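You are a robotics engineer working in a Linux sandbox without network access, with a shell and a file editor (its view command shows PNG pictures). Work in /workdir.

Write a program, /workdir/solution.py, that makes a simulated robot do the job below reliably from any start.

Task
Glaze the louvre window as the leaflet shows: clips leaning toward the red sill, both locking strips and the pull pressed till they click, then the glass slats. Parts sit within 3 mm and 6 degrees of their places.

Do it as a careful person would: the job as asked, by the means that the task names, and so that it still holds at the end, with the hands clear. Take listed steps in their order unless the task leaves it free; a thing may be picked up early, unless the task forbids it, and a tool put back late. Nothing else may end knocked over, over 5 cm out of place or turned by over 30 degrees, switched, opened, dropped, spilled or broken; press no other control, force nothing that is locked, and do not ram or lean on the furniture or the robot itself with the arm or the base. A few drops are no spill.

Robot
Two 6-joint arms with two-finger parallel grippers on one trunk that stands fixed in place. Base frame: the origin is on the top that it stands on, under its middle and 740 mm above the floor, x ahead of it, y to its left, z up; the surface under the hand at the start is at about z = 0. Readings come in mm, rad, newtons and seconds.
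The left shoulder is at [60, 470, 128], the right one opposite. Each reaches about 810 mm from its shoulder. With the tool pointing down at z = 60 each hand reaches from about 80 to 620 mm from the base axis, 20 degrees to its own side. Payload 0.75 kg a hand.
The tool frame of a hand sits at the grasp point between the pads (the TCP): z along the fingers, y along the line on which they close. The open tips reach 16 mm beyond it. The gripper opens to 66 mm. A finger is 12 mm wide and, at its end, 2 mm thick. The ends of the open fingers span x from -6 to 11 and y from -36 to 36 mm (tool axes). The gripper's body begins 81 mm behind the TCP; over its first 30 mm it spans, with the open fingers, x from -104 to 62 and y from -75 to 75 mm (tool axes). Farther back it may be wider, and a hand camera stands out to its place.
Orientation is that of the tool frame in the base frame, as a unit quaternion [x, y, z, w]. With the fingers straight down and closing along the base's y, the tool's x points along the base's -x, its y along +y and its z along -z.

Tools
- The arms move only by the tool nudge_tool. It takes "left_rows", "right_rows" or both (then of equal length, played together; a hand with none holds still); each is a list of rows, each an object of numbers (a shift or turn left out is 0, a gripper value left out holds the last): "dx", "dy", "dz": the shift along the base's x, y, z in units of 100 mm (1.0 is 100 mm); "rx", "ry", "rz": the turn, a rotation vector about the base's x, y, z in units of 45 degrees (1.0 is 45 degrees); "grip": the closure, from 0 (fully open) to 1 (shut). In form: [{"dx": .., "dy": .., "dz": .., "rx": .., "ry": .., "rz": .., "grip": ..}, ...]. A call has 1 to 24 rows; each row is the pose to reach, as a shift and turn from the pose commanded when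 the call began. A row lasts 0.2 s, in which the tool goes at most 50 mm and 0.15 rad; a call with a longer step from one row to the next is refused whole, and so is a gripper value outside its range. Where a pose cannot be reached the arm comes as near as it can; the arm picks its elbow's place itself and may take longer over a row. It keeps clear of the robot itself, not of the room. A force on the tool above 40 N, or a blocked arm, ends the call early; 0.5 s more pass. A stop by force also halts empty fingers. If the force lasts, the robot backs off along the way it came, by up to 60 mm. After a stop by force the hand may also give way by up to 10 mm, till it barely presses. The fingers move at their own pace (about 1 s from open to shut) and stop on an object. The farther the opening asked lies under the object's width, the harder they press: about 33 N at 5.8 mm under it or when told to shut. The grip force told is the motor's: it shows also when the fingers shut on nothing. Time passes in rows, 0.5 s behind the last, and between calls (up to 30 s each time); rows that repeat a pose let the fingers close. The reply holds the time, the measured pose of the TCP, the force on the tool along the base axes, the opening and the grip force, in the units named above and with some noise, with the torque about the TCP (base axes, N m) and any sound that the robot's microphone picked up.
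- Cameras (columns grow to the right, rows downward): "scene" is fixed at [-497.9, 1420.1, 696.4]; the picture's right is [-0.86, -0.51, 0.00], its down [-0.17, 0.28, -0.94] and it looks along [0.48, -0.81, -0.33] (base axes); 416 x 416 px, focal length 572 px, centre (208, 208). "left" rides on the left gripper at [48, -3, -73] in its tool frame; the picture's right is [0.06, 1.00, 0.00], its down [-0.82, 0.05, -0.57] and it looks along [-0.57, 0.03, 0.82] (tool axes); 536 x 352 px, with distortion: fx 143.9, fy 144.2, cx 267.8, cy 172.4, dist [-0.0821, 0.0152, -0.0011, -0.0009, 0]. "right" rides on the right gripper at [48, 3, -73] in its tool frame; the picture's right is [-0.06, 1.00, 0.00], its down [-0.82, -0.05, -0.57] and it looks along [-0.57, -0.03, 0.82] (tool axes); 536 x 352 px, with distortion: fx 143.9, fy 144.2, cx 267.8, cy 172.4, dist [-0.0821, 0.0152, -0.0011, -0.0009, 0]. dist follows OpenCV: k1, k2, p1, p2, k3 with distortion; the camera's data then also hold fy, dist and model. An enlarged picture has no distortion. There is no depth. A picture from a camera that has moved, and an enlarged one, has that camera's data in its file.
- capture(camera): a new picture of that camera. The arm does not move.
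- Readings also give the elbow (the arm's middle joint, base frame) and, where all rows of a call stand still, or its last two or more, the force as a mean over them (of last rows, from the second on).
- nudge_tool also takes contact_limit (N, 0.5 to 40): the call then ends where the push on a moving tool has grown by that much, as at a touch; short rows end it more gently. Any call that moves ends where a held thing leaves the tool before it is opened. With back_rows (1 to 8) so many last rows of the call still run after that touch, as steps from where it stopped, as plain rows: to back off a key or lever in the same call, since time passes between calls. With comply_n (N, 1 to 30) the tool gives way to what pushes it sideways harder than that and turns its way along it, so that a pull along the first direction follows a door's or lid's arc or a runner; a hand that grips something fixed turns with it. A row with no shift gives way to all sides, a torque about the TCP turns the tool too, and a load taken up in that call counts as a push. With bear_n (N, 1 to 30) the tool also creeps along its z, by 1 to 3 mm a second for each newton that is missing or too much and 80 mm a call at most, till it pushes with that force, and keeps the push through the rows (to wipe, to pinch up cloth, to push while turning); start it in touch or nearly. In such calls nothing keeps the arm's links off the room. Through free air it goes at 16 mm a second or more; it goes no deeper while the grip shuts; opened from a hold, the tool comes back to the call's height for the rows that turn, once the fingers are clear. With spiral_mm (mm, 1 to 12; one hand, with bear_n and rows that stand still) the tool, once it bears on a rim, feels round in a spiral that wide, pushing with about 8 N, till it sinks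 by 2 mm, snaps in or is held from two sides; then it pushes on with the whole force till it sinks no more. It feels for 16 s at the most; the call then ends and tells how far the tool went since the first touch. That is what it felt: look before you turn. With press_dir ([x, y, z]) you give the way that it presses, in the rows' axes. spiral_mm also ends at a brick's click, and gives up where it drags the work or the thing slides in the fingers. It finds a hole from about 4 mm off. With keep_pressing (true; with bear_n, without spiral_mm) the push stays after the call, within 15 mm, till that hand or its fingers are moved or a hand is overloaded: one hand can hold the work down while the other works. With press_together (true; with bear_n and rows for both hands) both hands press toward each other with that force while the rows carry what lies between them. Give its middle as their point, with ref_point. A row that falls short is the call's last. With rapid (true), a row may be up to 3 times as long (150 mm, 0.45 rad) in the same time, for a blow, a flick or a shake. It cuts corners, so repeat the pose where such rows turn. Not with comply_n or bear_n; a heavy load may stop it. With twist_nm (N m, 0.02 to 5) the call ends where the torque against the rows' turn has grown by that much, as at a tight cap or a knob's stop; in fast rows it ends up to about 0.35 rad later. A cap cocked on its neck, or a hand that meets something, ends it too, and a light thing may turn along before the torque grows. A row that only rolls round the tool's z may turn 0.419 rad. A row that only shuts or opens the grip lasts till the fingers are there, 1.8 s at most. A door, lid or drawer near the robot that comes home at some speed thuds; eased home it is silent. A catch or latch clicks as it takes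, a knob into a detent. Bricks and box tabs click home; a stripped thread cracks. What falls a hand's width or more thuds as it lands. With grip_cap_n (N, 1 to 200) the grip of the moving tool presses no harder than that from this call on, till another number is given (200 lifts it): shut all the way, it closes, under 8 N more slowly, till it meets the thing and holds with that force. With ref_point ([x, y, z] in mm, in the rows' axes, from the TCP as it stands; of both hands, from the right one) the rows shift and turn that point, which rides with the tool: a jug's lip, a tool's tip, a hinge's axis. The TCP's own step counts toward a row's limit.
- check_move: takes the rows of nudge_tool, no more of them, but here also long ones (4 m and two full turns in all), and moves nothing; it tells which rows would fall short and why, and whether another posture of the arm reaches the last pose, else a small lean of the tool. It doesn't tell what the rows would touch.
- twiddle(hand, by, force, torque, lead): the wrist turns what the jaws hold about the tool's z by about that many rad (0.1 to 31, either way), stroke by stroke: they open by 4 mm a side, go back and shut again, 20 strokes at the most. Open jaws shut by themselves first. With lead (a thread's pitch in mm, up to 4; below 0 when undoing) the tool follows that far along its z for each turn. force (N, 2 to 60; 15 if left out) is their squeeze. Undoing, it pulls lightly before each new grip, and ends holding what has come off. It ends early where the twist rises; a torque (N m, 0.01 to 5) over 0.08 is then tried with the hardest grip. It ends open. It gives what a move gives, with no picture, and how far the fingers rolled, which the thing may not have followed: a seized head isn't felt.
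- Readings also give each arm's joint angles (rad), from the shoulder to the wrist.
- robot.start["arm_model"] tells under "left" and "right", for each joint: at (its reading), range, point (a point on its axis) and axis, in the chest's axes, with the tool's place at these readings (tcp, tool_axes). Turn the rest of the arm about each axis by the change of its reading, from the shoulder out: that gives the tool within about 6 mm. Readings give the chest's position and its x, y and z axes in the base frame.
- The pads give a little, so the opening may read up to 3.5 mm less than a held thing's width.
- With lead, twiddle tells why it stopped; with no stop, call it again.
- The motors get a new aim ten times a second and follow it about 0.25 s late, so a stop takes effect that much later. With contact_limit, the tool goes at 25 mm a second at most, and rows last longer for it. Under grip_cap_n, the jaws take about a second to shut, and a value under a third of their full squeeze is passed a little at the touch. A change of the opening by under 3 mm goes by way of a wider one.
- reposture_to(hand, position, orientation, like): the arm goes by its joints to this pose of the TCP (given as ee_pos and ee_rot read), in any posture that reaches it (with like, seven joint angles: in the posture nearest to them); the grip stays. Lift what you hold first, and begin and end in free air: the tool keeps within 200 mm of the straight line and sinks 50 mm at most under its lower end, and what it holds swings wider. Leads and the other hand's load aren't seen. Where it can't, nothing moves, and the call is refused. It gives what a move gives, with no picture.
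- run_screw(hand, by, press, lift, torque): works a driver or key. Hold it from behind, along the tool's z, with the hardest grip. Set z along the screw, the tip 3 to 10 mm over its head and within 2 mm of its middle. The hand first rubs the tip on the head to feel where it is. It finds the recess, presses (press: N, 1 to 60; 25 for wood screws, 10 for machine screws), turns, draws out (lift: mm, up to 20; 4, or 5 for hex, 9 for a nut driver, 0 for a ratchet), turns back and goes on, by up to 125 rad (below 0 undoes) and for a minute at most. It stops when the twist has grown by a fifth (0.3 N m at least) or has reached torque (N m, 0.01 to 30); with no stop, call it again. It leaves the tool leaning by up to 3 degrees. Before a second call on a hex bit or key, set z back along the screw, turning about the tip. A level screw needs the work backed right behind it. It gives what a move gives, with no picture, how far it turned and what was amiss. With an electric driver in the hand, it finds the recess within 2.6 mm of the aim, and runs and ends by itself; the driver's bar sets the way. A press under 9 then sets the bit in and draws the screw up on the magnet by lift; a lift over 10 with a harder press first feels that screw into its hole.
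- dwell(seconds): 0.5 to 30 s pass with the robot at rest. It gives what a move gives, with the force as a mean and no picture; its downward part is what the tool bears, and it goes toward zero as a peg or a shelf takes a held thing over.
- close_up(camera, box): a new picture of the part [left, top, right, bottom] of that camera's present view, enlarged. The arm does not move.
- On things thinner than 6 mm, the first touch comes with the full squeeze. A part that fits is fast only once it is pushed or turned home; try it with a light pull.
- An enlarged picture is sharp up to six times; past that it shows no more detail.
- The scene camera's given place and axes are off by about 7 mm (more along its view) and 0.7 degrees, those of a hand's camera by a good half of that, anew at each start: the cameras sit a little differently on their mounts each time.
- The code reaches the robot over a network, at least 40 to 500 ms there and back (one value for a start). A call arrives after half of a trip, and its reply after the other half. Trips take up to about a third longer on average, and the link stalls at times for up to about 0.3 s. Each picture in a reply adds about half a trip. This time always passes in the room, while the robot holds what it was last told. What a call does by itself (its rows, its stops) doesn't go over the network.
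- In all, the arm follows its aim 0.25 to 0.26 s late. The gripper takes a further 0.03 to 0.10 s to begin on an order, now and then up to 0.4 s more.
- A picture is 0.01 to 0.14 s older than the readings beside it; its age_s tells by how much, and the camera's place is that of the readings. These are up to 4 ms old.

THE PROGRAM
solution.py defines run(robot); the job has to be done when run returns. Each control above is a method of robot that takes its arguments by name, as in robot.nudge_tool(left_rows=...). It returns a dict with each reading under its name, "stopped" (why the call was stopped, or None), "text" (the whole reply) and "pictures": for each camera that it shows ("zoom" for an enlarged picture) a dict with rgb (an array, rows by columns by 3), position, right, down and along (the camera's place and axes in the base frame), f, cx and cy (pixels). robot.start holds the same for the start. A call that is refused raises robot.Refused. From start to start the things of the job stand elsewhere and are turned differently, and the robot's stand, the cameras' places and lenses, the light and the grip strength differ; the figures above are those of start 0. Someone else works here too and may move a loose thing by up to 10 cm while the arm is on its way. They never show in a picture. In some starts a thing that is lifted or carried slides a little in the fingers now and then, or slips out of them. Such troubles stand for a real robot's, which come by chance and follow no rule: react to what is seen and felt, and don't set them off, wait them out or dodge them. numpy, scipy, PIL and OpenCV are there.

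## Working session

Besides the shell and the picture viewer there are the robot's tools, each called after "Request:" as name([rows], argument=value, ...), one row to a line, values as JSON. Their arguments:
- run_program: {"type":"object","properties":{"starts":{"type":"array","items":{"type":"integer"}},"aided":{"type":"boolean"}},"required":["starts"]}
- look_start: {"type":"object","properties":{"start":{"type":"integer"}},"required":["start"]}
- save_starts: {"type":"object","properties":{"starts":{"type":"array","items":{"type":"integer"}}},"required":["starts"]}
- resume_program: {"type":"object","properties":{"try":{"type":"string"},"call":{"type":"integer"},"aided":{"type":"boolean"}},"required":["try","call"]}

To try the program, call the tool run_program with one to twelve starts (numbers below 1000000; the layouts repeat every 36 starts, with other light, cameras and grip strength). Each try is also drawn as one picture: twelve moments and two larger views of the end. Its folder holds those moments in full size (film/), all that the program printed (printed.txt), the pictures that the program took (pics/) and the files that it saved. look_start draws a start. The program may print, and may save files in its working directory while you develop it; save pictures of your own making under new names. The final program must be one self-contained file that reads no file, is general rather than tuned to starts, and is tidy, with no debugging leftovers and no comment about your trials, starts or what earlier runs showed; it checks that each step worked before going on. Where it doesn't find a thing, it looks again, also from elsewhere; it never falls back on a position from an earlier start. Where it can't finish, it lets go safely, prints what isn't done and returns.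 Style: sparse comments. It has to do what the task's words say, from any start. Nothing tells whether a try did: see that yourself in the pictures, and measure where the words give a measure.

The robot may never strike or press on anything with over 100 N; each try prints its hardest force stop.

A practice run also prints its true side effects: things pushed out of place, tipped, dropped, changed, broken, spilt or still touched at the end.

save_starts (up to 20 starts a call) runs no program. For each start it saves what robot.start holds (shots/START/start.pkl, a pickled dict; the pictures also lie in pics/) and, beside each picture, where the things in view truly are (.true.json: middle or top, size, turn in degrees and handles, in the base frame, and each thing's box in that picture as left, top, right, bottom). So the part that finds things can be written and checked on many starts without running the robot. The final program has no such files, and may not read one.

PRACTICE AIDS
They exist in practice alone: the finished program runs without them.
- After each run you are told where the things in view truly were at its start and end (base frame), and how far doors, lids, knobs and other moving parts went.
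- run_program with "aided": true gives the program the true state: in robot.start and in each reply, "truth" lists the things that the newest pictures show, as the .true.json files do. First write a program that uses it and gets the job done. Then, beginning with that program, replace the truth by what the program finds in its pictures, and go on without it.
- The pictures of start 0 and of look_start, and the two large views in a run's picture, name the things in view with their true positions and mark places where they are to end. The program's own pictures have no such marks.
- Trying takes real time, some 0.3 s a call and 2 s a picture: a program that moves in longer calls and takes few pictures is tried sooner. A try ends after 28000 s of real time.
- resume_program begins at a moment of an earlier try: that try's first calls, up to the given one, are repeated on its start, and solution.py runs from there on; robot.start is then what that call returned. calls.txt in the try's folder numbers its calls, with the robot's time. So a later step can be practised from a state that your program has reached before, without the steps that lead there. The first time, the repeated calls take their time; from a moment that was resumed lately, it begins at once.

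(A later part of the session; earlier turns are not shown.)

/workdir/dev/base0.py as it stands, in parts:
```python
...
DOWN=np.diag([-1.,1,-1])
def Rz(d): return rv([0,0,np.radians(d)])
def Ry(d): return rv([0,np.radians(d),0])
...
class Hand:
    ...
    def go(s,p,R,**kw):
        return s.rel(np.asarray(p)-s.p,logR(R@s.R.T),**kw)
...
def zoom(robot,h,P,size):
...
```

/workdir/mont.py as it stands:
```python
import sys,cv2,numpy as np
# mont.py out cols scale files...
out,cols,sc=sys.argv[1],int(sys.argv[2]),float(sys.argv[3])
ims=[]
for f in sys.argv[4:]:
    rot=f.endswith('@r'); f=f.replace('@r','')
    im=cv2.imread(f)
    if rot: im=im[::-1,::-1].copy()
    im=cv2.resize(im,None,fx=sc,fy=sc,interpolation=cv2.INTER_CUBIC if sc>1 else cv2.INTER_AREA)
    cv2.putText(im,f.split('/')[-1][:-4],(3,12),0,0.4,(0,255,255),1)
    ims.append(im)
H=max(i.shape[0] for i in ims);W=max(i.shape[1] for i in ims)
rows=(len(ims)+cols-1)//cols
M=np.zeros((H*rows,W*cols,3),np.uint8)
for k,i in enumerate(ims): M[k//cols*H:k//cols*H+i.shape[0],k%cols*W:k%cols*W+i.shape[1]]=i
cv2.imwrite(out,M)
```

View /workdir/v/a.png

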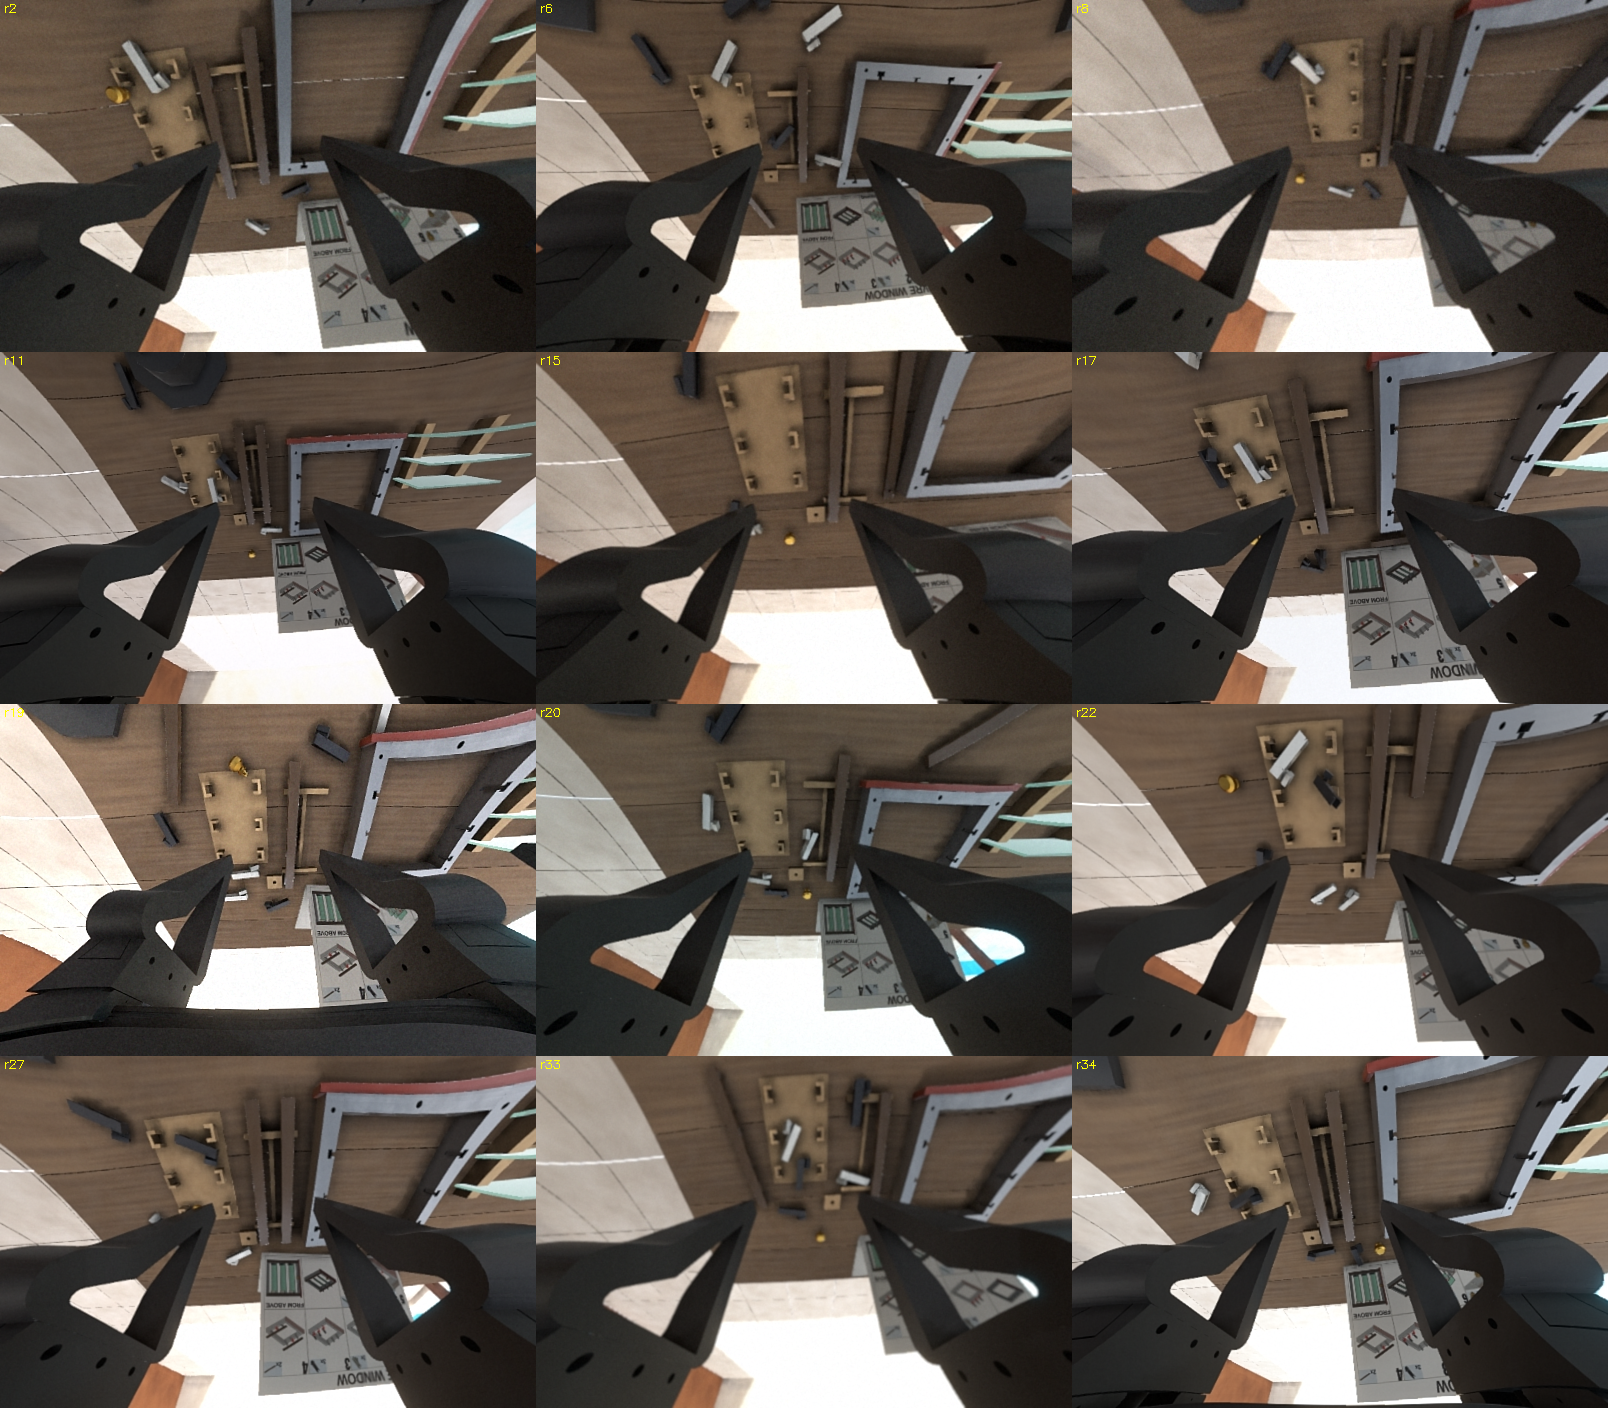

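```bash
cd /workdir; R=$(ls -d runs/* | tail -1); ls $R; python3 mont.py v/b.png 3 1 $(ls $R/pics/*.png | grep -v 000_)
```

```text
calls.txt
film
film.png
log.pkl
pics
printed.txt
solution.py
```

View /workdir/v/b.png

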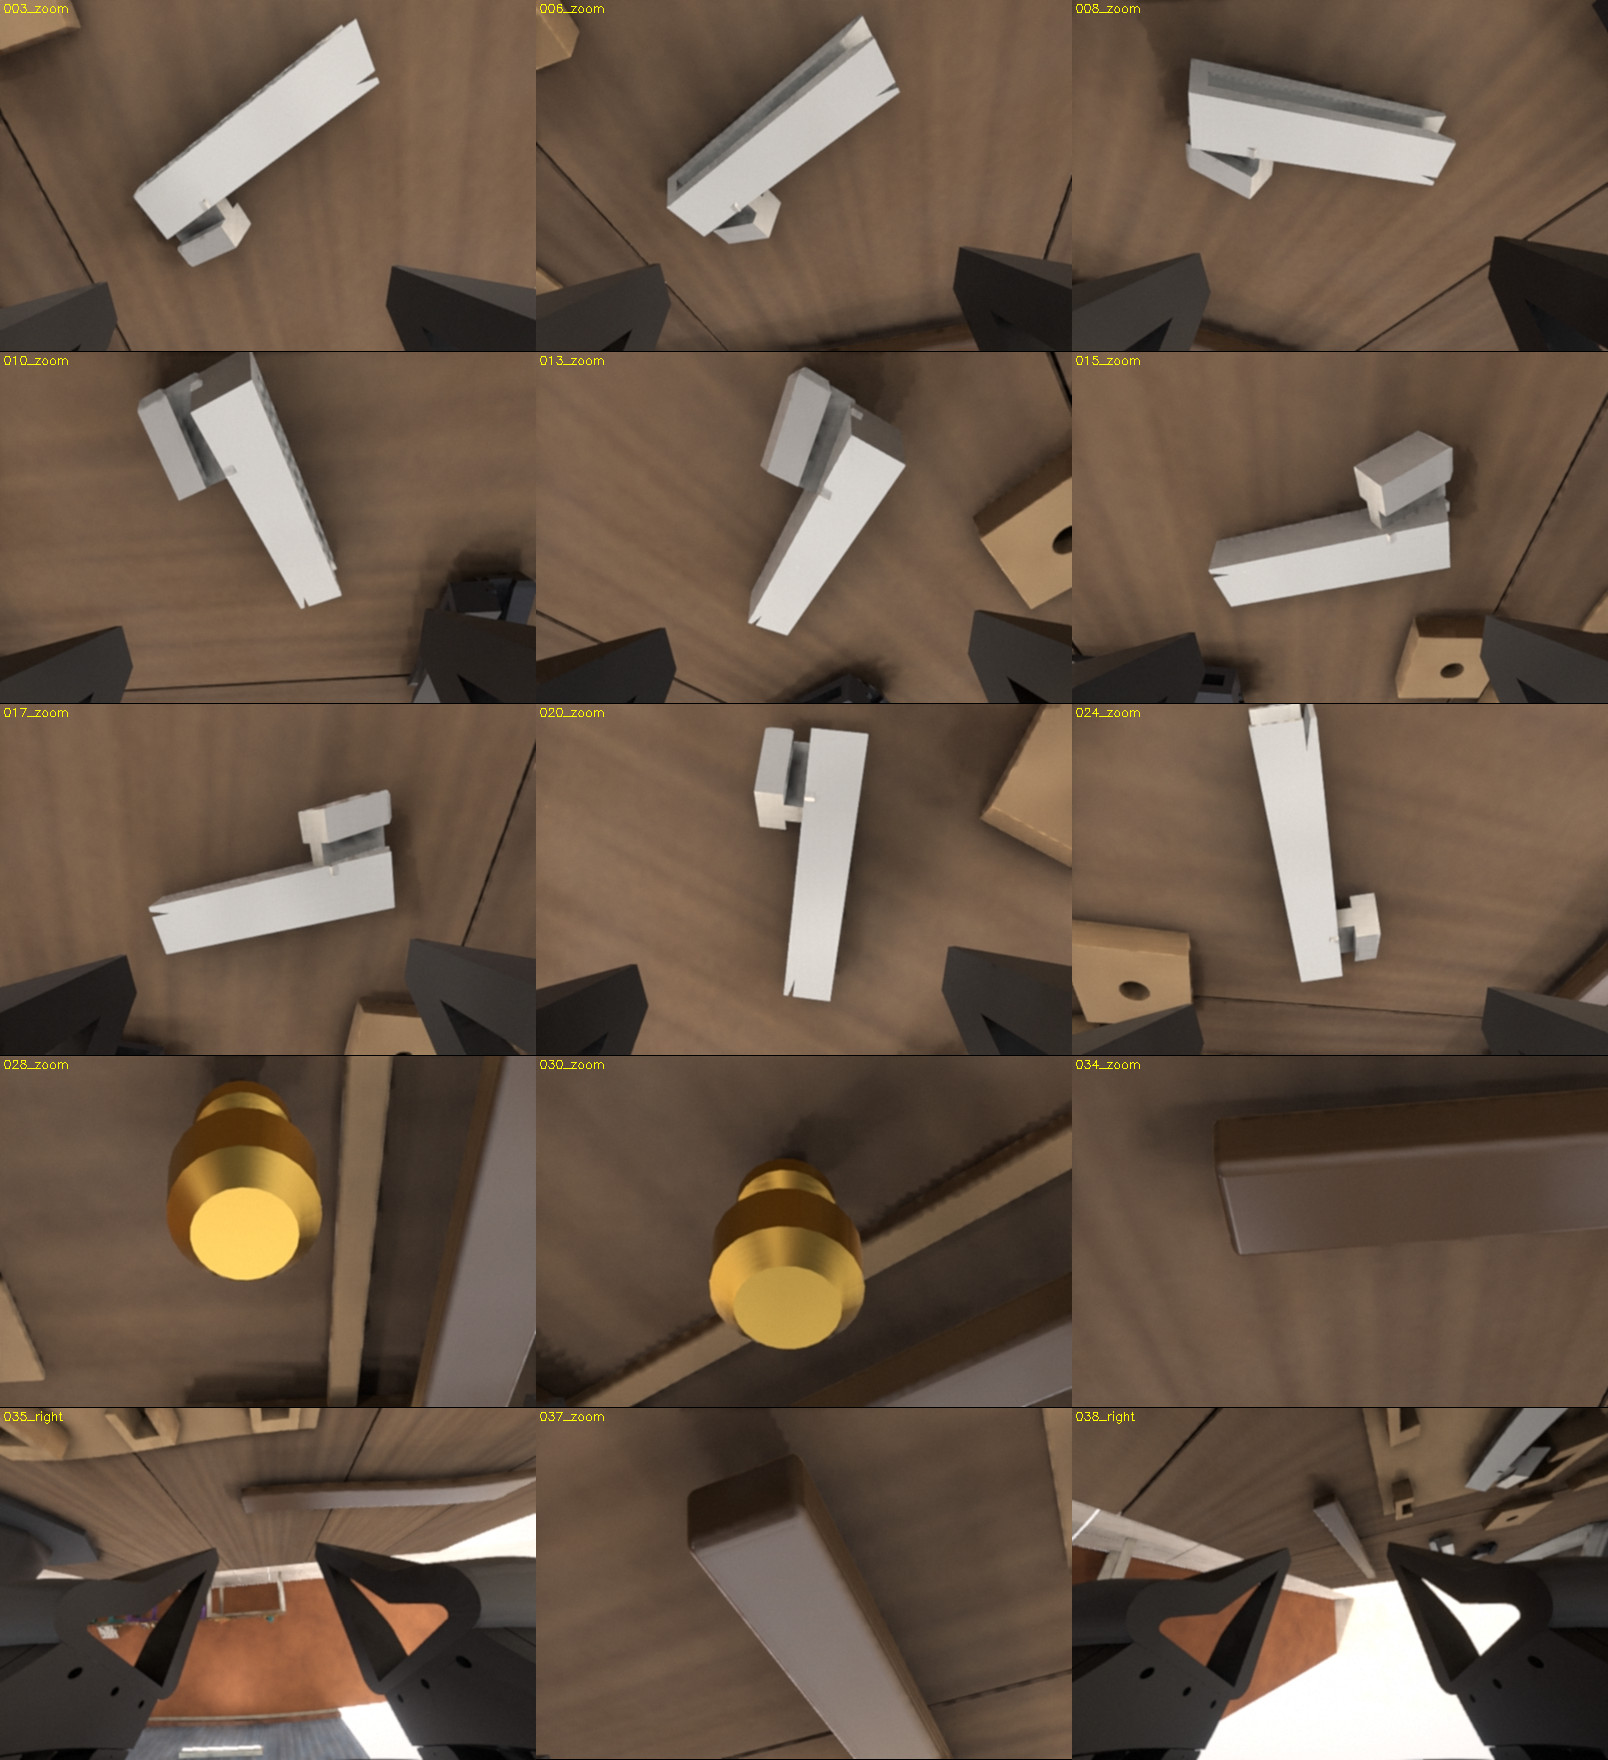

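```bash
cd /workdir; cat dev/base0.py - > solution.py <<'E'
def run(robot):
    st={'r':robot.start}
    L,Rr=Hand(robot,'left',st),Hand(robot,'right',st)
    log=[]
    def shot(h,P,size):
        r=zoom(robot,h,P,size) if size else robot.capture(camera=h.name)
        log.append((h.name,{k:v for k,v in h.st['r'].items() if k not in('truth','pictures')},list(r['pictures'].values())[0]))
    Rr.go([300,-330,250],DOWN)
    C=np.array([398,3,30.]); F=Rz(-96)
    for yaw,til,d in ((0,-25,200),(-80,-20,200),(60,-20,200)):
        R=Rz(yaw)@Ry(-til)@DOWN
        L.go(C+[0,0,d]+Rz(yaw)@[40,0,0],R)
        shot(L,C-Rz(yaw)@[60,0,0],420); shot(L,C,0)
    P=C+F@[-125,-55,0]
    for yaw,til in ((0,-20),(60,10),(90,25),(-60,0)):
        R=Rz(yaw)@Ry(-til)@DOWN
        L.go(P+R@[-20,0,-55],R)
        shot(L,P,70); shot(L,P,0)
    P=C+F@[0,-125,0]
    for yaw,til in ((0,-25),(0,15)):
        R=Rz(yaw)@Ry(-til)@DOWN
        L.go(P+R@[-20,0,-55],R)
        shot(L,P,70)
    L.go([300,150,250],DOWN)
    P=np.array([315,315,60.])
    for yaw,til in ((0,10),(70,10)):
        R=Rz(yaw)@Ry(-til)@DOWN
        L.go(P+R@[-60,0,-150],R)
        shot(L,P,300)
    pickle.dump(log,open('log.pkl','wb'))
E
```

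```text
(no output)
```

Request:
run_program(starts=[0])

```text
start 0: the program ran to its end; ended at 25 s after 31 calls; force stops 0; side effects: none; picture: runs/007_start0/film.png
truly, at the start (base frame, mm): louvre window frame middle [398.0, 3.0, 20.0], turned -96.0 degrees; slat clip middle [101.0, -136.0, 11.0], turned 156.0 degrees; slat clip middle [365.0, -355.0, 16.0], turned -100.0 degrees; slat clip middle [540.0, -361.0, 11.0], turned 109.0 degrees; slat clip middle [153.0, -221.0, 11.0], turned -42.0 degrees; slat clip middle [263.0, -300.0, 13.0], turned -90.0 degrees; slat clip middle [610.0, -281.0, 11.0], turned 90.0 degrees; glass slat middle [255.0, 315.0, 51.0], turned -90.0 degrees; glass slat middle [315.0, 315.0, 51.0], turned -90.0 degrees; glass slat middle [375.0, 315.0, 51.0], turned -90.0 degrees; locking strip middle [355.0, -208.0, 16.0], turned -90.0 degrees; locking strip middle [503.0, -496.0, 10.0], turned -92.0 degrees; brass pull middle [355.0, -257.0, 18.0], turned 30.0 degrees; leaflet middle [671.0, 47.0, 133.0], turned -90.0 degrees
truly, at the end (base frame, mm): louvre window frame middle [398.0, 3.0, 20.0], turned -96.0 degrees; slat clip middle [101.0, -136.0, 11.0], turned 156.0 degrees; slat clip middle [365.0, -355.0, 16.0], turned -100.0 degrees; slat clip middle [540.0, -361.0, 11.0], turned 109.0 degrees; slat clip middle [153.0, -221.0, 11.0], turned -42.0 degrees; slat clip middle [263.0, -300.0, 13.0], turned -90.0 degrees; slat clip middle [610.0, -281.0, 11.0], turned 90.0 degrees; glass slat middle [255.0, 315.0, 51.0], turned -90.0 degrees; glass slat middle [315.0, 315.0, 51.0], turned -90.0 degrees; glass slat middle [375.0, 315.0, 51.0], turned -90.0 degrees; locking strip middle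 [355.0, -208.0, 16.0], turned -90.0 degrees; locking strip middle [503.0, -496.0, 10.0], turned -92.0 degrees; brass pull middle [355.0, -257.0, 18.0], turned 30.0 degrees
```

```bash
cd /workdir; R=$(ls -d runs/* | tail -1); ls $R; python3 mont.py v/b.png 3 1 $(ls $R/pics/*zoom.png | grep -v 000_)
```

```text
calls.txt
film
film.png
log.pkl
pics
printed.txt
solution.py
```

View /workdir/v/b.png

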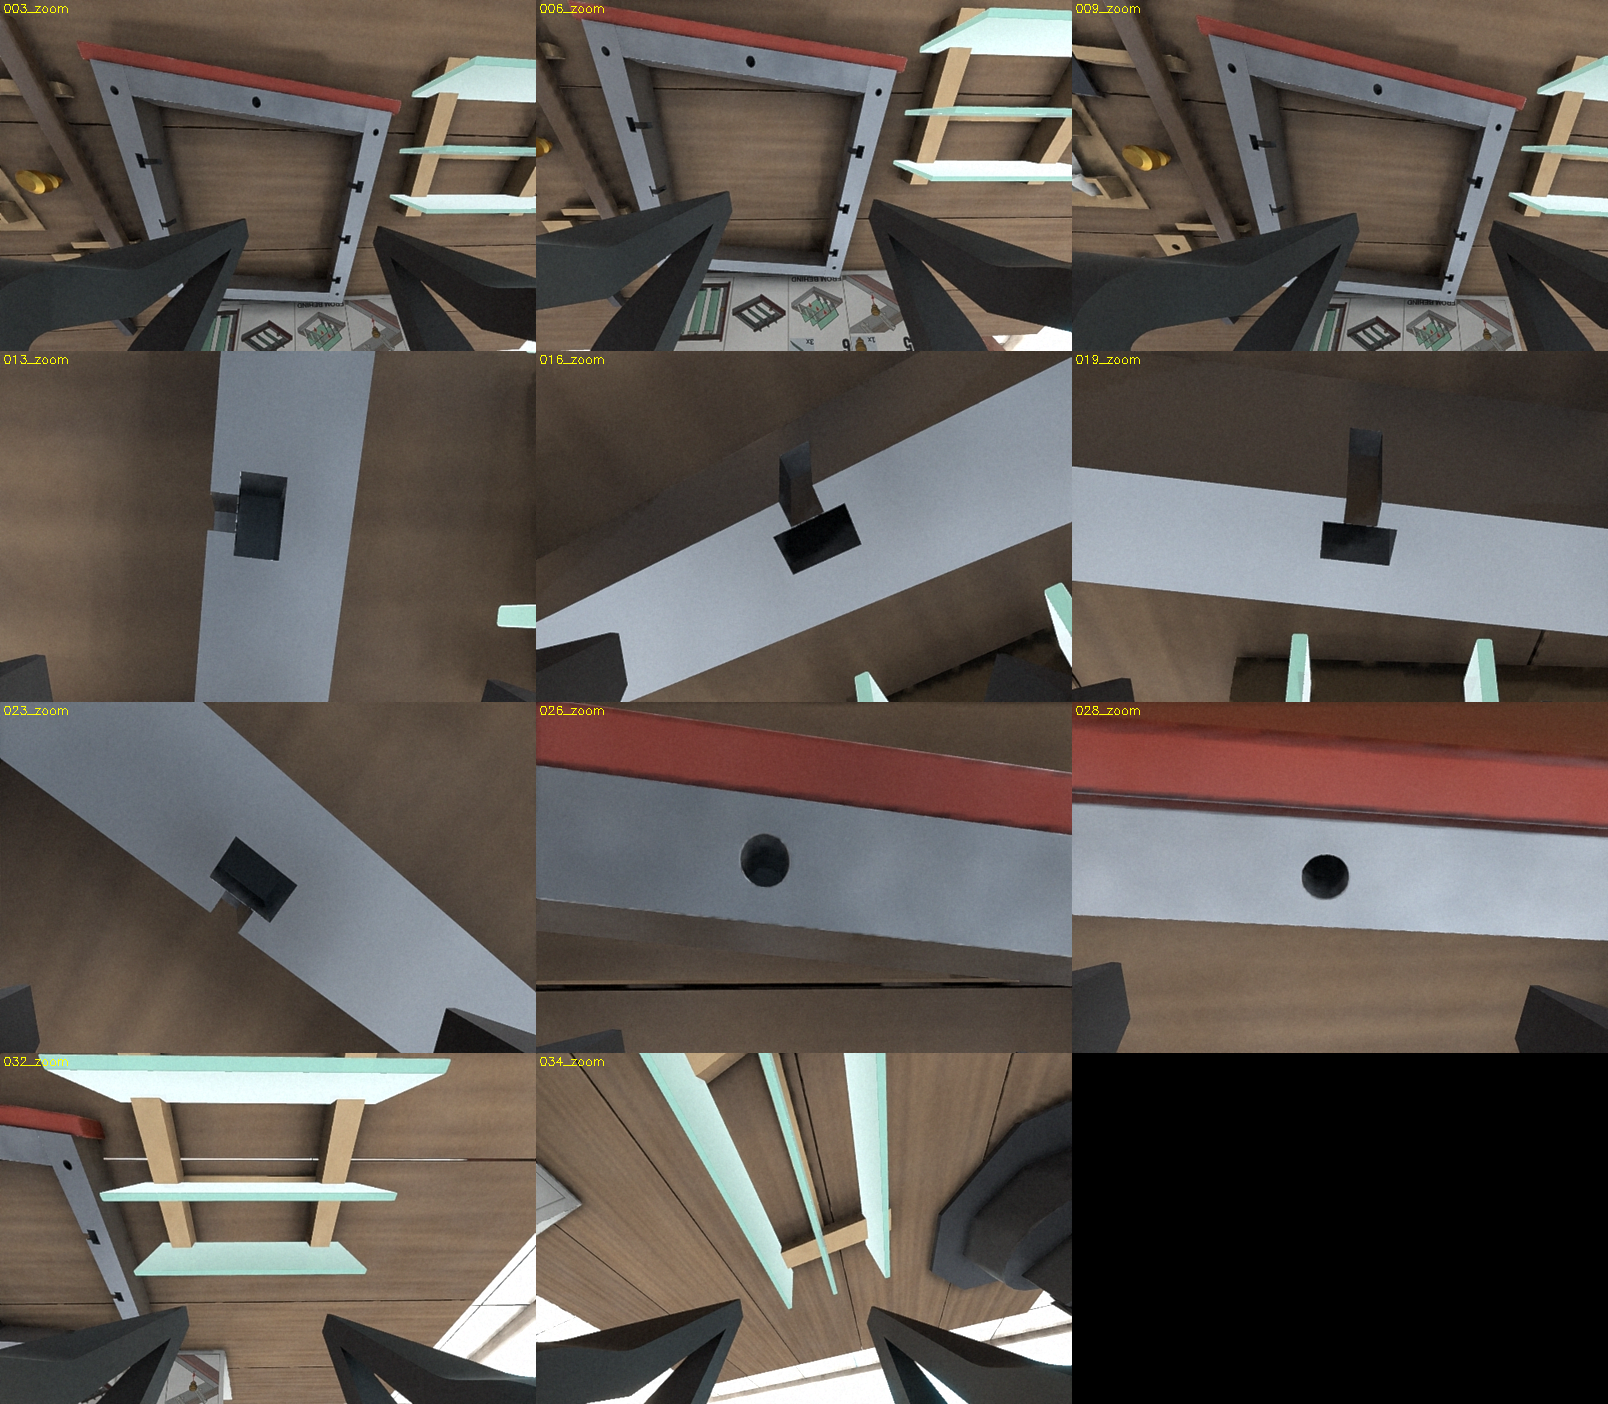

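```bash
cd /workdir; cat > dev/geo.py <<'E'
import numpy as np, cv2, pickle
from scipy.spatial.transform import Rotation as Rot
from scipy.optimize import least_squares
np.set_printoptions(precision=2, suppress=True, linewidth=170)
def unit(v):
    v=np.asarray(v,float); return v/np.linalg.norm(v,axis=-1,keepdims=True)
def rv(v): return Rot.from_rotvec(v).as_matrix()
def Rz(d): return rv([0,0,np.radians(d)])
def Ry(d): return rv([0,np.radians(d),0])
def Rx(d): return rv([np.radians(d),0,0])
def pose(R=np.eye(3),p=(0,0,0)):
    T=np.eye(4);T[:3,:3]=R;T[:3,3]=p;return T
def inv(T): return pose(T[:3,:3].T,-T[:3,:3].T@T[:3,3])
def app(T,P): return np.asarray(P,float)@T[:3,:3].T+T[:3,3]
def twist(x): return pose(rv(x[3:6]),x[:3])
def campose(pic):
    R=np.array([pic['right'],pic['down'],pic['along']]).T
    U,_,V=np.linalg.svd(R)
    return pose(U@V,pic['position'])
def proj(pic,P):
    x,y=P[...,0]/P[...,2],P[...,1]/P[...,2]
    if 'dist' in pic:
        k1,k2,p1,p2,k3=pic['dist']; r2=x*x+y*y; k=1+r2*(k1+r2*(k2+r2*k3))
        x,y=x*k+2*p1*x*y+p2*(r2+2*x*x),y*k+p1*(r2+2*y*y)+2*p2*x*y
    return np.stack([pic['cx']+pic['f']*x,pic['cy']+pic.get('fy',pic['f'])*y],-1)
def box(x,y,z,T=np.eye(4),top=None):
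    x2,y2=top or (x,y)
    return app(T,[[x[0],y[0],z[0]],[x[1],y[0],z[0]],[x[1],y[1],z[0]],[x[0],y[1],z[0]],[x2[0],y2[0],z[1]],[x2[1],y2[0],z[1]],[x2[1],y2[1],z[1]],[x2[0],y2[1],z[1]]])
def planes(V):
    from scipy.spatial import ConvexHull
    return np.unique(np.round(ConvexHull(V).equations,6),axis=0)
def blocked(pl,P,c):
    num=-(P@pl[:,:3].T+pl[:,3]); den=(c-P)@pl[:,:3].T
    with np.errstate(divide='ignore',invalid='ignore'): t=num/den
    lo=np.where(den<0,t,0).max(1); hi=np.where(den>0,t,1).min(1)
    return (np.maximum(lo,0)<np.minimum(hi,1))
def prism_edges(V):
    k=len(V)//2
    return [(V[i],V[(i+1)%k]) for i in range(k)]+[(V[k+i],V[k+(i+1)%k]) for i in range(k)]+[(V[i],V[k+i]) for i in range(k)]
SPH=unit(np.random.default_rng(0).normal(size=(150,3)))
def creases(pieces,segs,step):
    """(segment index, fraction, outward direction) of samples on real convex creases"""
    pl=[planes(V) for V in pieces]; out=[]
    for i,(a,b) in enumerate(segs):
        n=max(1,int(np.linalg.norm(b-a)/step))
        for f in (np.arange(n)+.5)/n:
            Q=a+(b-a)*f+.08*SPH
            ins=np.zeros(len(Q),bool)
            for p in pl: ins|=((Q@p[:,:3].T+p[:,3]).max(1)<0)
            if .05<ins.mean()<.41: out.append((i,f,unit(-SPH[ins].mean(0))))
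    return out
def measure(pic,uv,nr,rng):
    im=pic.setdefault('_g',cv2.GaussianBlur(pic['rgb'].astype(np.float32),(0,0),.7))
    s=np.arange(-rng-1,rng+1.01,.5); tg=np.stack([-nr[:,1],nr[:,0]],1); prof=0
    for o in (-1.5,0,1.5):
        q=(uv+o*tg)[:,None]+s[None,:,None]*nr[:,None]
        prof=prof+cv2.remap(im,q[...,0].astype(np.float32),q[...,1].astype(np.float32),cv2.INTER_LINEAR,borderMode=cv2.BORDER_REPLICATE)/3
    g=np.linalg.norm(prof[:,2:]-prof[:,:-2],axis=2); s=s[1:-1]
    pk=(g[:,1:-1]>=g[:,:-2])&(g[:,1:-1]>g[:,2:])&(g[:,1:-1]>3)
    sc=np.where(pk,np.minimum(g[:,1:-1],30)**.7*np.exp(-.5*(s[1:-1]/(rng*.6))**2),0)
    j=sc.argmax(1)+1; i=np.arange(len(j))
    a,b,c=g[i,j-1],g[i,j],g[i,j+1]
    return s[j]+.25*(a-c)/np.minimum(a-2*b+c,-1e-6), sc.max(1)>0, b
def fit_shape(fn,par,free,pics,Ts,ranges,step=2,occ=None,extra=None,verbose=True):
    par=dict(par)
    for rng in ranges:
        pieces,segs,marks=fn(par); cr=creases(pieces,segs,step)
        for i,(a,b) in enumerate(marks):
            n=max(1,int(np.linalg.norm(b-a)/step*2))
            cr+=[(len(segs)+i,f,np.array([0,0,1.])) for f in (np.arange(n)+.5)/n]
        I=np.array([c[0] for c in cr]);Fr=np.array([c[1] for c in cr])[:,None];O=np.array([c[2] for c in cr])
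        def pts(p):
            _,s,m=fn(p); S=np.array(s+m); return S[I,0]*(1-Fr)+S[I,1]*Fr,unit(S[I,1]-S[I,0])
        P,D=pts(par); pl=[planes(V) for V in pieces]; obs=[]
        for pic,T in zip(pics,Ts):
            c=inv(T)[:3,3]; vis=np.ones(len(P),bool)
            for p in pl: vis&=~blocked(p,P+.15*O,c)
            Pc=app(T,P); uv=proj(pic,Pc); t=proj(pic,app(T,P+.1*D))-uv; h,w=pic['rgb'].shape[:2]
            vis&=(Pc[:,2]>10)&(uv[:,0]>3)&(uv[:,1]>3)&(uv[:,0]<w-4)&(uv[:,1]<h-4)&(np.linalg.norm(Pc[:,:2],axis=1)<2.2*Pc[:,2])
            if occ is not None: vis&=~occ(pic,Pc)
            k=np.flatnonzero(vis); t=unit(t[k]); nr=np.stack([t[:,1],-t[:,0]],1)
            d,ok,g=measure(pic,uv[k],nr,rng)
            obs.append((k[ok],(uv[k]+d[:,None]*nr)[ok],nr[ok],np.minimum(g[ok]/20,1),uv[k]))
        fr=free(rng) if callable(free) else free
        def res(x):
            p=dict(par);p.update(zip(fr,x)); P,_=pts(p); r=[]
            for j,(pic,T,(k,m,nr,w,_)) in enumerate(zip(pics,Ts,obs)):
                r.append(w*((proj(pic,app(T@twist(x[len(fr)+6*j:][:6]),P[k]))-m)*nr).sum(1))
            r.append([.3*(p[k]-par[k]) for k in fr]); r.append(x[len(fr):]*np.tile([.02]*3+[3]*3,len(pics)))
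            if extra: r.append(extra(p))
            return np.concatenate(r)
        s=least_squares(res,np.r_[[par[k] for k in fr],np.zeros(6*len(pics))],loss='cauchy',f_scale=max(.3,rng/6),x_scale=np.r_[np.ones(len(fr)),np.tile([1,1,1,.01,.01,.01],len(pics))],max_nfev=12)
        par.update(zip(fr,s.x)); Ts=[T@twist(s.x[len(fr)+6*j:][:6]) for j,T in enumerate(Ts)]
        if verbose: print(rng,'med',round(np.median(abs(s.fun)),3),len(s.fun))
    ims=[]
    for pic,o in zip(pics,obs):
        im=cv2.resize(pic['rgb'][...,::-1],None,fx=2,fy=2,interpolation=cv2.INTER_CUBIC)
        for u in o[4]: cv2.circle(im,tuple(np.int32((u*2+.5)*8)),9,(0,0,255),-1,cv2.LINE_AA,3)
        ims.append(im)
    return par,Ts,ims
def sheet(ims,cols,f,sc=1):
    H=max(i.shape[0] for i in ims);W=max(i.shape[1] for i in ims)
    M=np.zeros((H*((len(ims)+cols-1)//cols),W*cols,3),np.uint8)
    for k,i in enumerate(ims): M[k//cols*H:k//cols*H+i.shape[0],k%cols*W:k%cols*W+i.shape[1]]=i
    cv2.imwrite(f,cv2.resize(M,None,fx=sc,fy=sc,interpolation=cv2.INTER_AREA))
def ray(pic,uv):
    K=np.array([[pic['f'],0,pic['cx']],[0,pic.get('fy',pic['f']),pic['cy']],[0,0,1]])
    q=cv2.undistortPoints(np.asarray(uv,float).reshape(-1,1,2),K,np.asarray(pic.get('dist',np.zeros(5)),float)).reshape(-1,2)
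    return np.c_[q,np.ones(len(q))]
def pnp(pic,P,uv,T):
    s=least_squares(lambda x:(proj(pic,app(T@twist(x),P))-uv).ravel(),np.zeros(6),x_scale=[1,1,1,.01,.01,.01])
    return T@twist(s.x),s.fun
E
cat > dev/t1.py <<'E'
from geo import *
log=pickle.load(open('../runs/007_start0/log.pkl','rb'))
for n,r,p in log[:6:2]: print(r['left_ee_pos'],r['left_ee_rot'],r['left_joint angles'],r['text'][-300:].split('chest axes')[-1][50:])
pic=log[2][2]
# rough metric rectification of the top face
uv=np.array([[605-536,51],[878-536,92],[833-536,268],[750-536,61],[631-536,124],[859-536,152],[846-536,209],[835-536,253],[582-536,23],[897-536,69],[625-536,58],[864-536,91]])
T=campose(pic); d=ray(pic,uv)@T[:3,:3].T
P=T[:3,3]+d*((36-T[2,3])/d[:,2])[:,None]
print(app(inv(pose(Rz(-96),[398,3,0])),P))
for i in (6,):
    pic=log[i][2]; uv=np.array([[241,472],[287,477],[279,560],[234,557],[211,492],[207,530],[220,352],[373,352],[196,700],[329,700]])-[0,351]
    T=campose(pic); d=ray(pic,uv)@T[:3,:3].T
    P=T[:3,3]+d*((36-T[2,3])/d[:,2])[:,None]
    print(app(inv(pose(Rz(-96),[398,3,0])),P))
E
cd dev; python3 t1.py
```

```text
[363.7, 53.7, 224.0] [0.005, 0.999, 0.004, -0.047] [0.913, 0.805, 0.0, 0.319, 0.08, 2.082, 0.941] 0]]
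[363.3, 53.0, 219.2] [0.007, 0.998, 0.01, -0.055] [0.913, 0.859, 0.0, 0.232, 0.089, 2.133, 0.942] 0]]
[364.8, 53.0, 219.5] [-0.022, 0.998, 0.004, -0.058] [0.906, 0.834, 0.0, 0.278, 0.103, 2.105, 0.998] 0]]
[[ 156.62 -110.93   36.  ]
 [-121.08 -119.9    36.  ]
 [-127.55  122.41   36.  ]
 [  16.08 -124.92   36.  ]
 [ 147.84  -48.85   36.  ]
 [-118.23  -58.42   36.  ]
 [-121.79   16.77   36.  ]
 [-123.82   92.34   36.  ]
 [ 171.26 -128.65   36.  ]
 [-134.06 -141.58   36.  ]
 [ 138.86 -108.34   36.  ]
 [-105.76 -118.46   36.  ]]
[[-117.65  -63.04   36.  ]
 [-126.66  -63.76   36.  ]
 [-127.91  -48.46   36.  ]
 [-118.84  -47.41   36.  ]
 [-112.43  -58.47   36.  ]
 [-112.7   -51.46   36.  ]
 [-110.44  -82.35   36.  ]
 [-138.53  -87.43   36.  ]
 [-115.49  -17.49   36.  ]
 [-143.66  -22.5    36.  ]]
```

```bash
cd /workdir/dev; cat > t2.py <<'E'
from geo import *
log=pickle.load(open('../runs/007_start0/log.pkl','rb'))
def circle(c,r,n=16):
    a=np.arange(n+1)*2*np.pi/n; P=np.c_[c[0]+r*np.cos(a),c[1]+r*np.sin(a),np.full(n+1,c[2])]
    return list(zip(P[:-1],P[1:]))
def frame(p):
    xi,xo,H=p['xi'],p['xo'],p['H']; y0,y1=p['y0'],146
    pcs=[box((-156,156),(-146,y0),(0,40)),box((-xi,xi),(y0,p['yi0']),(0,H)),box((-xi,xi),(p['yi1'],y1),(0,H))]
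    segs=[];marks=[]
    for s in (-1,1):
        pcs.append(box(sorted((s*xi,s*xo)),(y0,y1),(0,H)))
        for k in range(3):
            y=p['s%d'%k]; a,b=xi+p['nl'],xi+p['nl']+p['ht']; nw,hw=p['nw']/2,p['hw']/2
            Q=np.array([[s*xi,y-nw,H],[s*a,y-nw,H],[s*a,y-hw,H],[s*b,y-hw,H],[s*b,y+hw,H],[s*a,y+hw,H],[s*a,y+nw,H],[s*xi,y+nw,H]])
            marks+=list(zip(Q[:-1],Q[1:]))
        marks+=circle((s*p['hx'],p['hy0'],H),p['hr'])+circle((s*p['hx'],p['hy1'],H),p['hr'])
    marks+=circle((0,p['py'],H),p['pr'])
    for V in pcs: segs+=prism_edges(V)[4:8]
    return pcs,segs,marks
par=dict(xi=120,xo=148,H=36,y0=-134,yi0=-108,yi1=120,s0=-52,s1=23,s2=98,nl=5,ht=9,nw=7,hw=15,hx=134,hy0=-112,hy1=128,hr=4,py=-121,pr=4.5)
W=pose(Rz(-96),[398,3,0])
pics=[l[2] for l in log[:16]]
Ts=[inv(campose(p))@W for p in pics]
T,r=pnp(pics[2],np.array([[134,-112,36],[-134,-112,36],[-134,128,36],[0,-121,36],[129,-52,36],[-129,-52,36],[-129,23,36],[-129,98,36]]),np.array([[69,51],[342,92],[297,268],[214,61],[95,124],[323,152],[310,209],[299,253]]),Ts[2]); print(r)
E=campose(pics[2])@T@inv(W); print(E[:3,3],np.degrees(Rot.from_matrix(E[:3,:3]).as_rotvec()))
for i in range(6): Ts[i]=inv(campose(pics[i]))@E@W
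def occ(pic,Pc):
    m=pic.get('_m')
    if m is None:
        g=cv2.GaussianBlur(pic['rgb'],(0,0),2).astype(int); m=(g.max(2)<75)&(g[...,0]-g[...,2]<8); m[:150]=0
        n,lab=cv2.connectedComponents(m.astype(np.uint8)); keep=[l for l in set(lab[-1])|set(lab[150:,0])|set(lab[150:,-1]) if l]
        m=pic['_m']=cv2.dilate(np.isin(lab,keep).astype(np.uint8),np.ones((15,15)))
    uv=np.clip(proj(pic,Pc),0,[535,350]).astype(int); return m[uv[:,1],uv[:,0]]>0
par,T6,ims=fit_shape(frame,par,list(par),pics[:6],Ts[:6],[6,4,3,2,1.5],step=3,occ=occ)
print({k:round(float(v),2) for k,v in par.items()})
for p,T in zip(pics,T6):
    E=inv(campose(p))@W@inv(T); print(E[:3,3],np.degrees(Rot.from_matrix(E[:3,:3]).as_rotvec()))
sheet([ims[2],ims[3]],2,'../v/a.png',.8)
pickle.dump((par,T6),open('f6.pkl','wb'))
E
time python3 t2.py
```

```text
[ 0.25 -0.08  0.32  0.01  0.87 -0.08  0.01  0.09 -0.33  0.15  0.11 -0.23 -0.83  0.13 -0.49 -0.04]
[ -3.61 -24.65  13.02] [-1.3   0.88  2.04]
6 med 0.44 3733
4 med 0.157 3696
3 med 0.12 3690
2 med 0.104 3609
1.5 med 0.096 3600
{'xi': 120.5, 'xo': 148.1, 'H': 39.86, 'y0': -134.79, 'yi0': -112.54, 'yi1': 120.0, 's0': -54.46, 's1': 20.73, 's2': 98.03, 'nl': 5.74, 'ht': 6.46, 'nw': 6.36, 'hw': 14.1, 'hx': 134.73, 'hy0': -114.75, 'hy1': 125.98, 'hr': 2.94, 'py': -123.85, 'pr': 4.09}
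[ 1.02 -4.52  6.75] [0.03 2.55 3.83]
[17.9   1.85  7.29] [ 1.22 -0.32  1.52]
[ 6.38 -0.69  0.5 ] [-0.91  0.23  2.48]
[ 6.49 -0.8   1.68] [-0.77  0.39  2.58]
[9.83 1.25 5.75] [0.36 0.25 2.41]
[ 5.73 -1.58  4.08] [-0.6   0.83  2.88]
real	0m4.360s
user	0m7.381s
sys	0m0.124s
```

View /workdir/v/a.png

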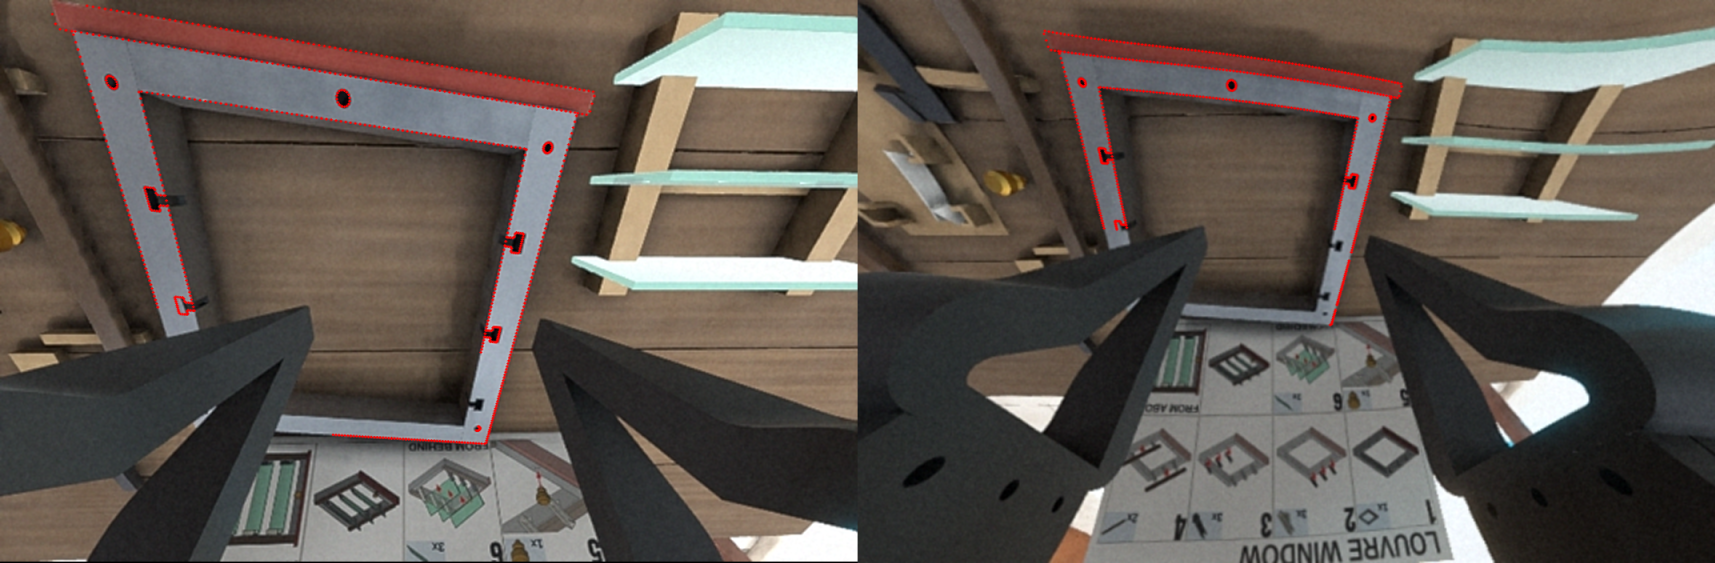

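```bash
cd /workdir/dev; cat > t3.py <<'E'
from geo import *
st=pickle.load(open('../shots/0/start.pkl','rb'))
def fk(m,q):
    T=np.eye(4)
    for a,p,ax,qq in zip(m['at'],m['point'],m['axis'],q):
        if np.linalg.norm(ax)<.5: continue
        R=rv(unit(ax)*(qq-a)); T=T@pose(R,np.array(p)-R@p)
    return pose(p=[0,0,128])@T@pose(np.array(m['tool_axes']).T,m['tcp'])
for s in (0,1,5,11):
  st2=pickle.load(open(f'../shots/{s}/start.pkl','rb'))
  for n in ('left','right'):
    m=st2['arm_model'][n]
    T=np.eye(4); out=[]
    for a,p,ax in zip(m['at'],m['point'],m['axis']):
        if np.linalg.norm(ax)<.5: continue
        out.append(np.r_[app(T,p),T[:3,:3]@ax])
        R=rv(unit(ax)*(-a)); T=T@pose(R,np.array(p)-R@p)
    if s in (0,): print(np.array(out)); print(fk(m,np.zeros(7)))
    pic=st2['pictures'][n]; Tt=pose(Rot.from_quat(st2[n+'_ee_rot']).as_matrix(),st2[n+'_ee_pos'])
    C=inv(Tt)@campose(pic); print(s,n,C[:3,3],C[:3,2]*100,C[:3,0]*100,pic['f'],pic['fy'],pic['cx'],pic['cy'],pic['dist']*100,fk(m,np.zeros(7))[:3,3])
for f in ('006','007'):
    for n,r,p in pickle.load(open(f'../runs/{f}_start0/log.pkl','rb'))[::2]:
        T=fk(st['arm_model'][n],r[n+'_joint angles']); Tt=pose(Rot.from_quat(r[n+'_ee_rot']).as_matrix(),r[n+'_ee_pos'])
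        C=inv(Tt)@campose(p)
        print(n,T[:3,3]-r[n+'_ee_pos'],np.degrees(Rot.from_matrix(T[:3,:3]@Tt[:3,:3].T).as_rotvec()),C[:3,3],C[:3,2]*100)
E
python3 t3.py; python3 - <<'E'
import pickle
import numpy as np
F=[(pickle.load(open(f'/workdir/shots/{s}/start.pkl','rb'))['pictures'][n]['f']) for s in range(36) for n in ('left','right')]
print(min(F),max(F),np.median(F))
E
```

```text
[[ 60.   470.   -48.     0.     0.    -1.  ]
 [ 60.   470.     0.     0.     1.     0.  ]
 [119.55 469.95 300.03   0.     1.    -0.  ]
 [119.52 470.   500.07   0.     0.    -1.  ]
 [119.54 470.01 600.01   0.     1.    -0.  ]
 [119.55 470.02 704.74   0.     0.    -1.  ]]
[[  1.     0.    -0.   119.5 ]
 [ -0.     1.    -0.   470.02]
 [  0.     0.     1.   927.76]
 [  0.     0.     0.     1.  ]]
0 left [ 46.59  -2.82 -72.12] [-57.41   3.3   81.81] [ 6.02 99.82  0.2 ] 143.9 144.2 267.8 172.4 [-8.21  1.52 -0.11 -0.09  0.  ] [119.5  470.02 927.76]
[[  60.   -470.    -48.      0.      0.      1.  ]
 [  60.   -470.      0.     -0.      1.      0.  ]
 [ 119.5  -469.97  300.07   -0.      1.      0.  ]
 [ 119.57 -470.04  500.09   -0.     -0.      1.  ]
 [ 119.5  -470.04  600.06   -0.      1.      0.  ]
 [ 119.46 -469.95  704.88    0.      0.      1.  ]]
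[[   1.     -0.     -0.    119.33]
 [   0.      1.      0.   -469.99]
 [   0.      0.      1.    927.8 ]
 [   0.      0.      0.      1.  ]]
0 right [ 46.62   2.95 -73.3 ] [-57.4   -3.44  81.81] [-6.   99.82 -0.01] 143.9 144.2 267.8 172.4 [-8.21  1.52 -0.11 -0.09  0.  ] [ 119.33 -469.99  927.8 ]
1 left [ 47.46  -2.33 -72.18] [-57.36   3.27  81.85] [ 6.   99.82  0.21] 143.9 144.2 267.8 172.4 [-8.21  1.52 -0.11 -0.09  0.  ] [119.57 469.99 927.78]
1 right [ 47.56   3.41 -73.3 ] [-57.4   -3.47  81.81] [-5.88 99.83  0.1 ] 143.9 144.2 267.8 172.4 [-8.21  1.52 -0.11 -0.09  0.  ] [ 119.32 -469.97  927.79]
5 left [ 47.16  -1.97 -72.48] [-57.44   3.13  81.8 ] [ 5.72 99.84  0.2 ] 143.9 144.2 267.8 172.4 [-8.21  1.52 -0.11 -0.09  0.  ] [119.53 469.92 927.82]
5 right [ 47.11   3.7  -73.3 ] [-57.47  -3.49  81.76] [-6.06 99.82 -0.  ] 143.9 144.2 267.8 172.4 [-8.21  1.52 -0.11 -0.09  0.  ] [ 119.37 -470.06  927.73]
11 left [ 46.75  -3.1  -71.98] [-57.31   3.29  81.88] [ 5.86 99.83  0.09] 143.9 144.2 267.8 172.4 [-8.21  1.52 -0.11 -0.09  0.  ] [119.48 469.95 927.86]
11 right [ 46.67   2.91 -72.98] [-57.17  -3.53  81.97] [-6.12 99.81  0.03] 143.9 144.2 267.8 172.4 [-8.21  1.52 -0.11 -0.09  0.  ] [ 119.45 -470.01  927.83]
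right [-0.05  0.08  0.21] [ 0.1  -0.09 -0.03] [ 48.01   4.16 -73.61] [-57.3   -3.43  81.89]
right [ 0.12 -0.37 -0.24] [-0.05 -0.03  0.05] [ 47.38   3.61 -72.75] [-57.52  -3.23  81.73]
right [-0.14  0.03 -0.08] [0.08 0.04 0.07] [ 46.79   2.16 -72.75] [-57.51  -3.18  81.74]
right [-0.21  0.12 -0.27] [ 0.04  0.05 -0.06] [ 48.13   1.68 -73.55] [-57.04  -3.53  82.06]
right [-0.16  0.5   0.03] [-0.05  0.    0.05] [ 48.52   2.89 -73.68] [-57.42  -3.46  81.8 ]
right [ 0.13 -0.19  0.05] [-0.04 -0.07  0.04] [ 46.74   2.24 -72.6 ] [-57.55  -3.03  81.72]
right [0.31 0.35 0.4 ] [-0.05 -0.06 -0.04] [ 47.67   4.32 -72.74] [-57.64  -3.72  81.63]
right [-0.06 -0.31 -0.02] [-0.04  0.01 -0.04] [ 47.22   3.3  -72.67] [-57.58  -2.91  81.71]
left [ 0.12  0.26 -0.19] [0.05 0.04 0.1 ] [ 46.7   -2.73 -72.66] [-57.3   3.2  81.9]
left [-0.08 -0.08 -0.32] [-0.03  0.02 -0.03] [ 46.96  -2.87 -73.95] [-57.98   2.69  81.43]
left [-0.57  0.19  0.48] [ 0.04  0.04 -0.03] [ 46.71  -2.53 -73.62] [-57.59   3.04  81.7 ]
left [-0.42 -0.61 -0.04] [ 0.02  0.11 -0.03] [ 46.49  -2.79 -72.25] [-57.29   3.36  81.9 ]
left [0.47 0.27 0.25] [-0.09 -0.1   0.08] [ 47.31  -3.95 -71.73] [-57.43   3.31  81.8 ]
left [-0.43 -0.16  0.14] [-0.01  0.06  0.  ] [ 48.1   -3.54 -72.42] [-57.36   3.47  81.84]
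left [-0.01  0.41 -0.55] [ 0.07 -0.07 -0.02] [ 47.45  -2.17 -72.02] [-57.5    3.43  81.74]
left [-0.03  0.16  0.24] [-0.08  0.09 -0.02] [ 46.31  -3.   -72.7 ] [-57.31   3.27  81.88]
left [-0.16 -0.06 -0.48] [-0.01  0.15  0.02] [ 47.07  -2.62 -71.55] [-57.38   3.25  81.83]
143.9 143.9 143.9
```

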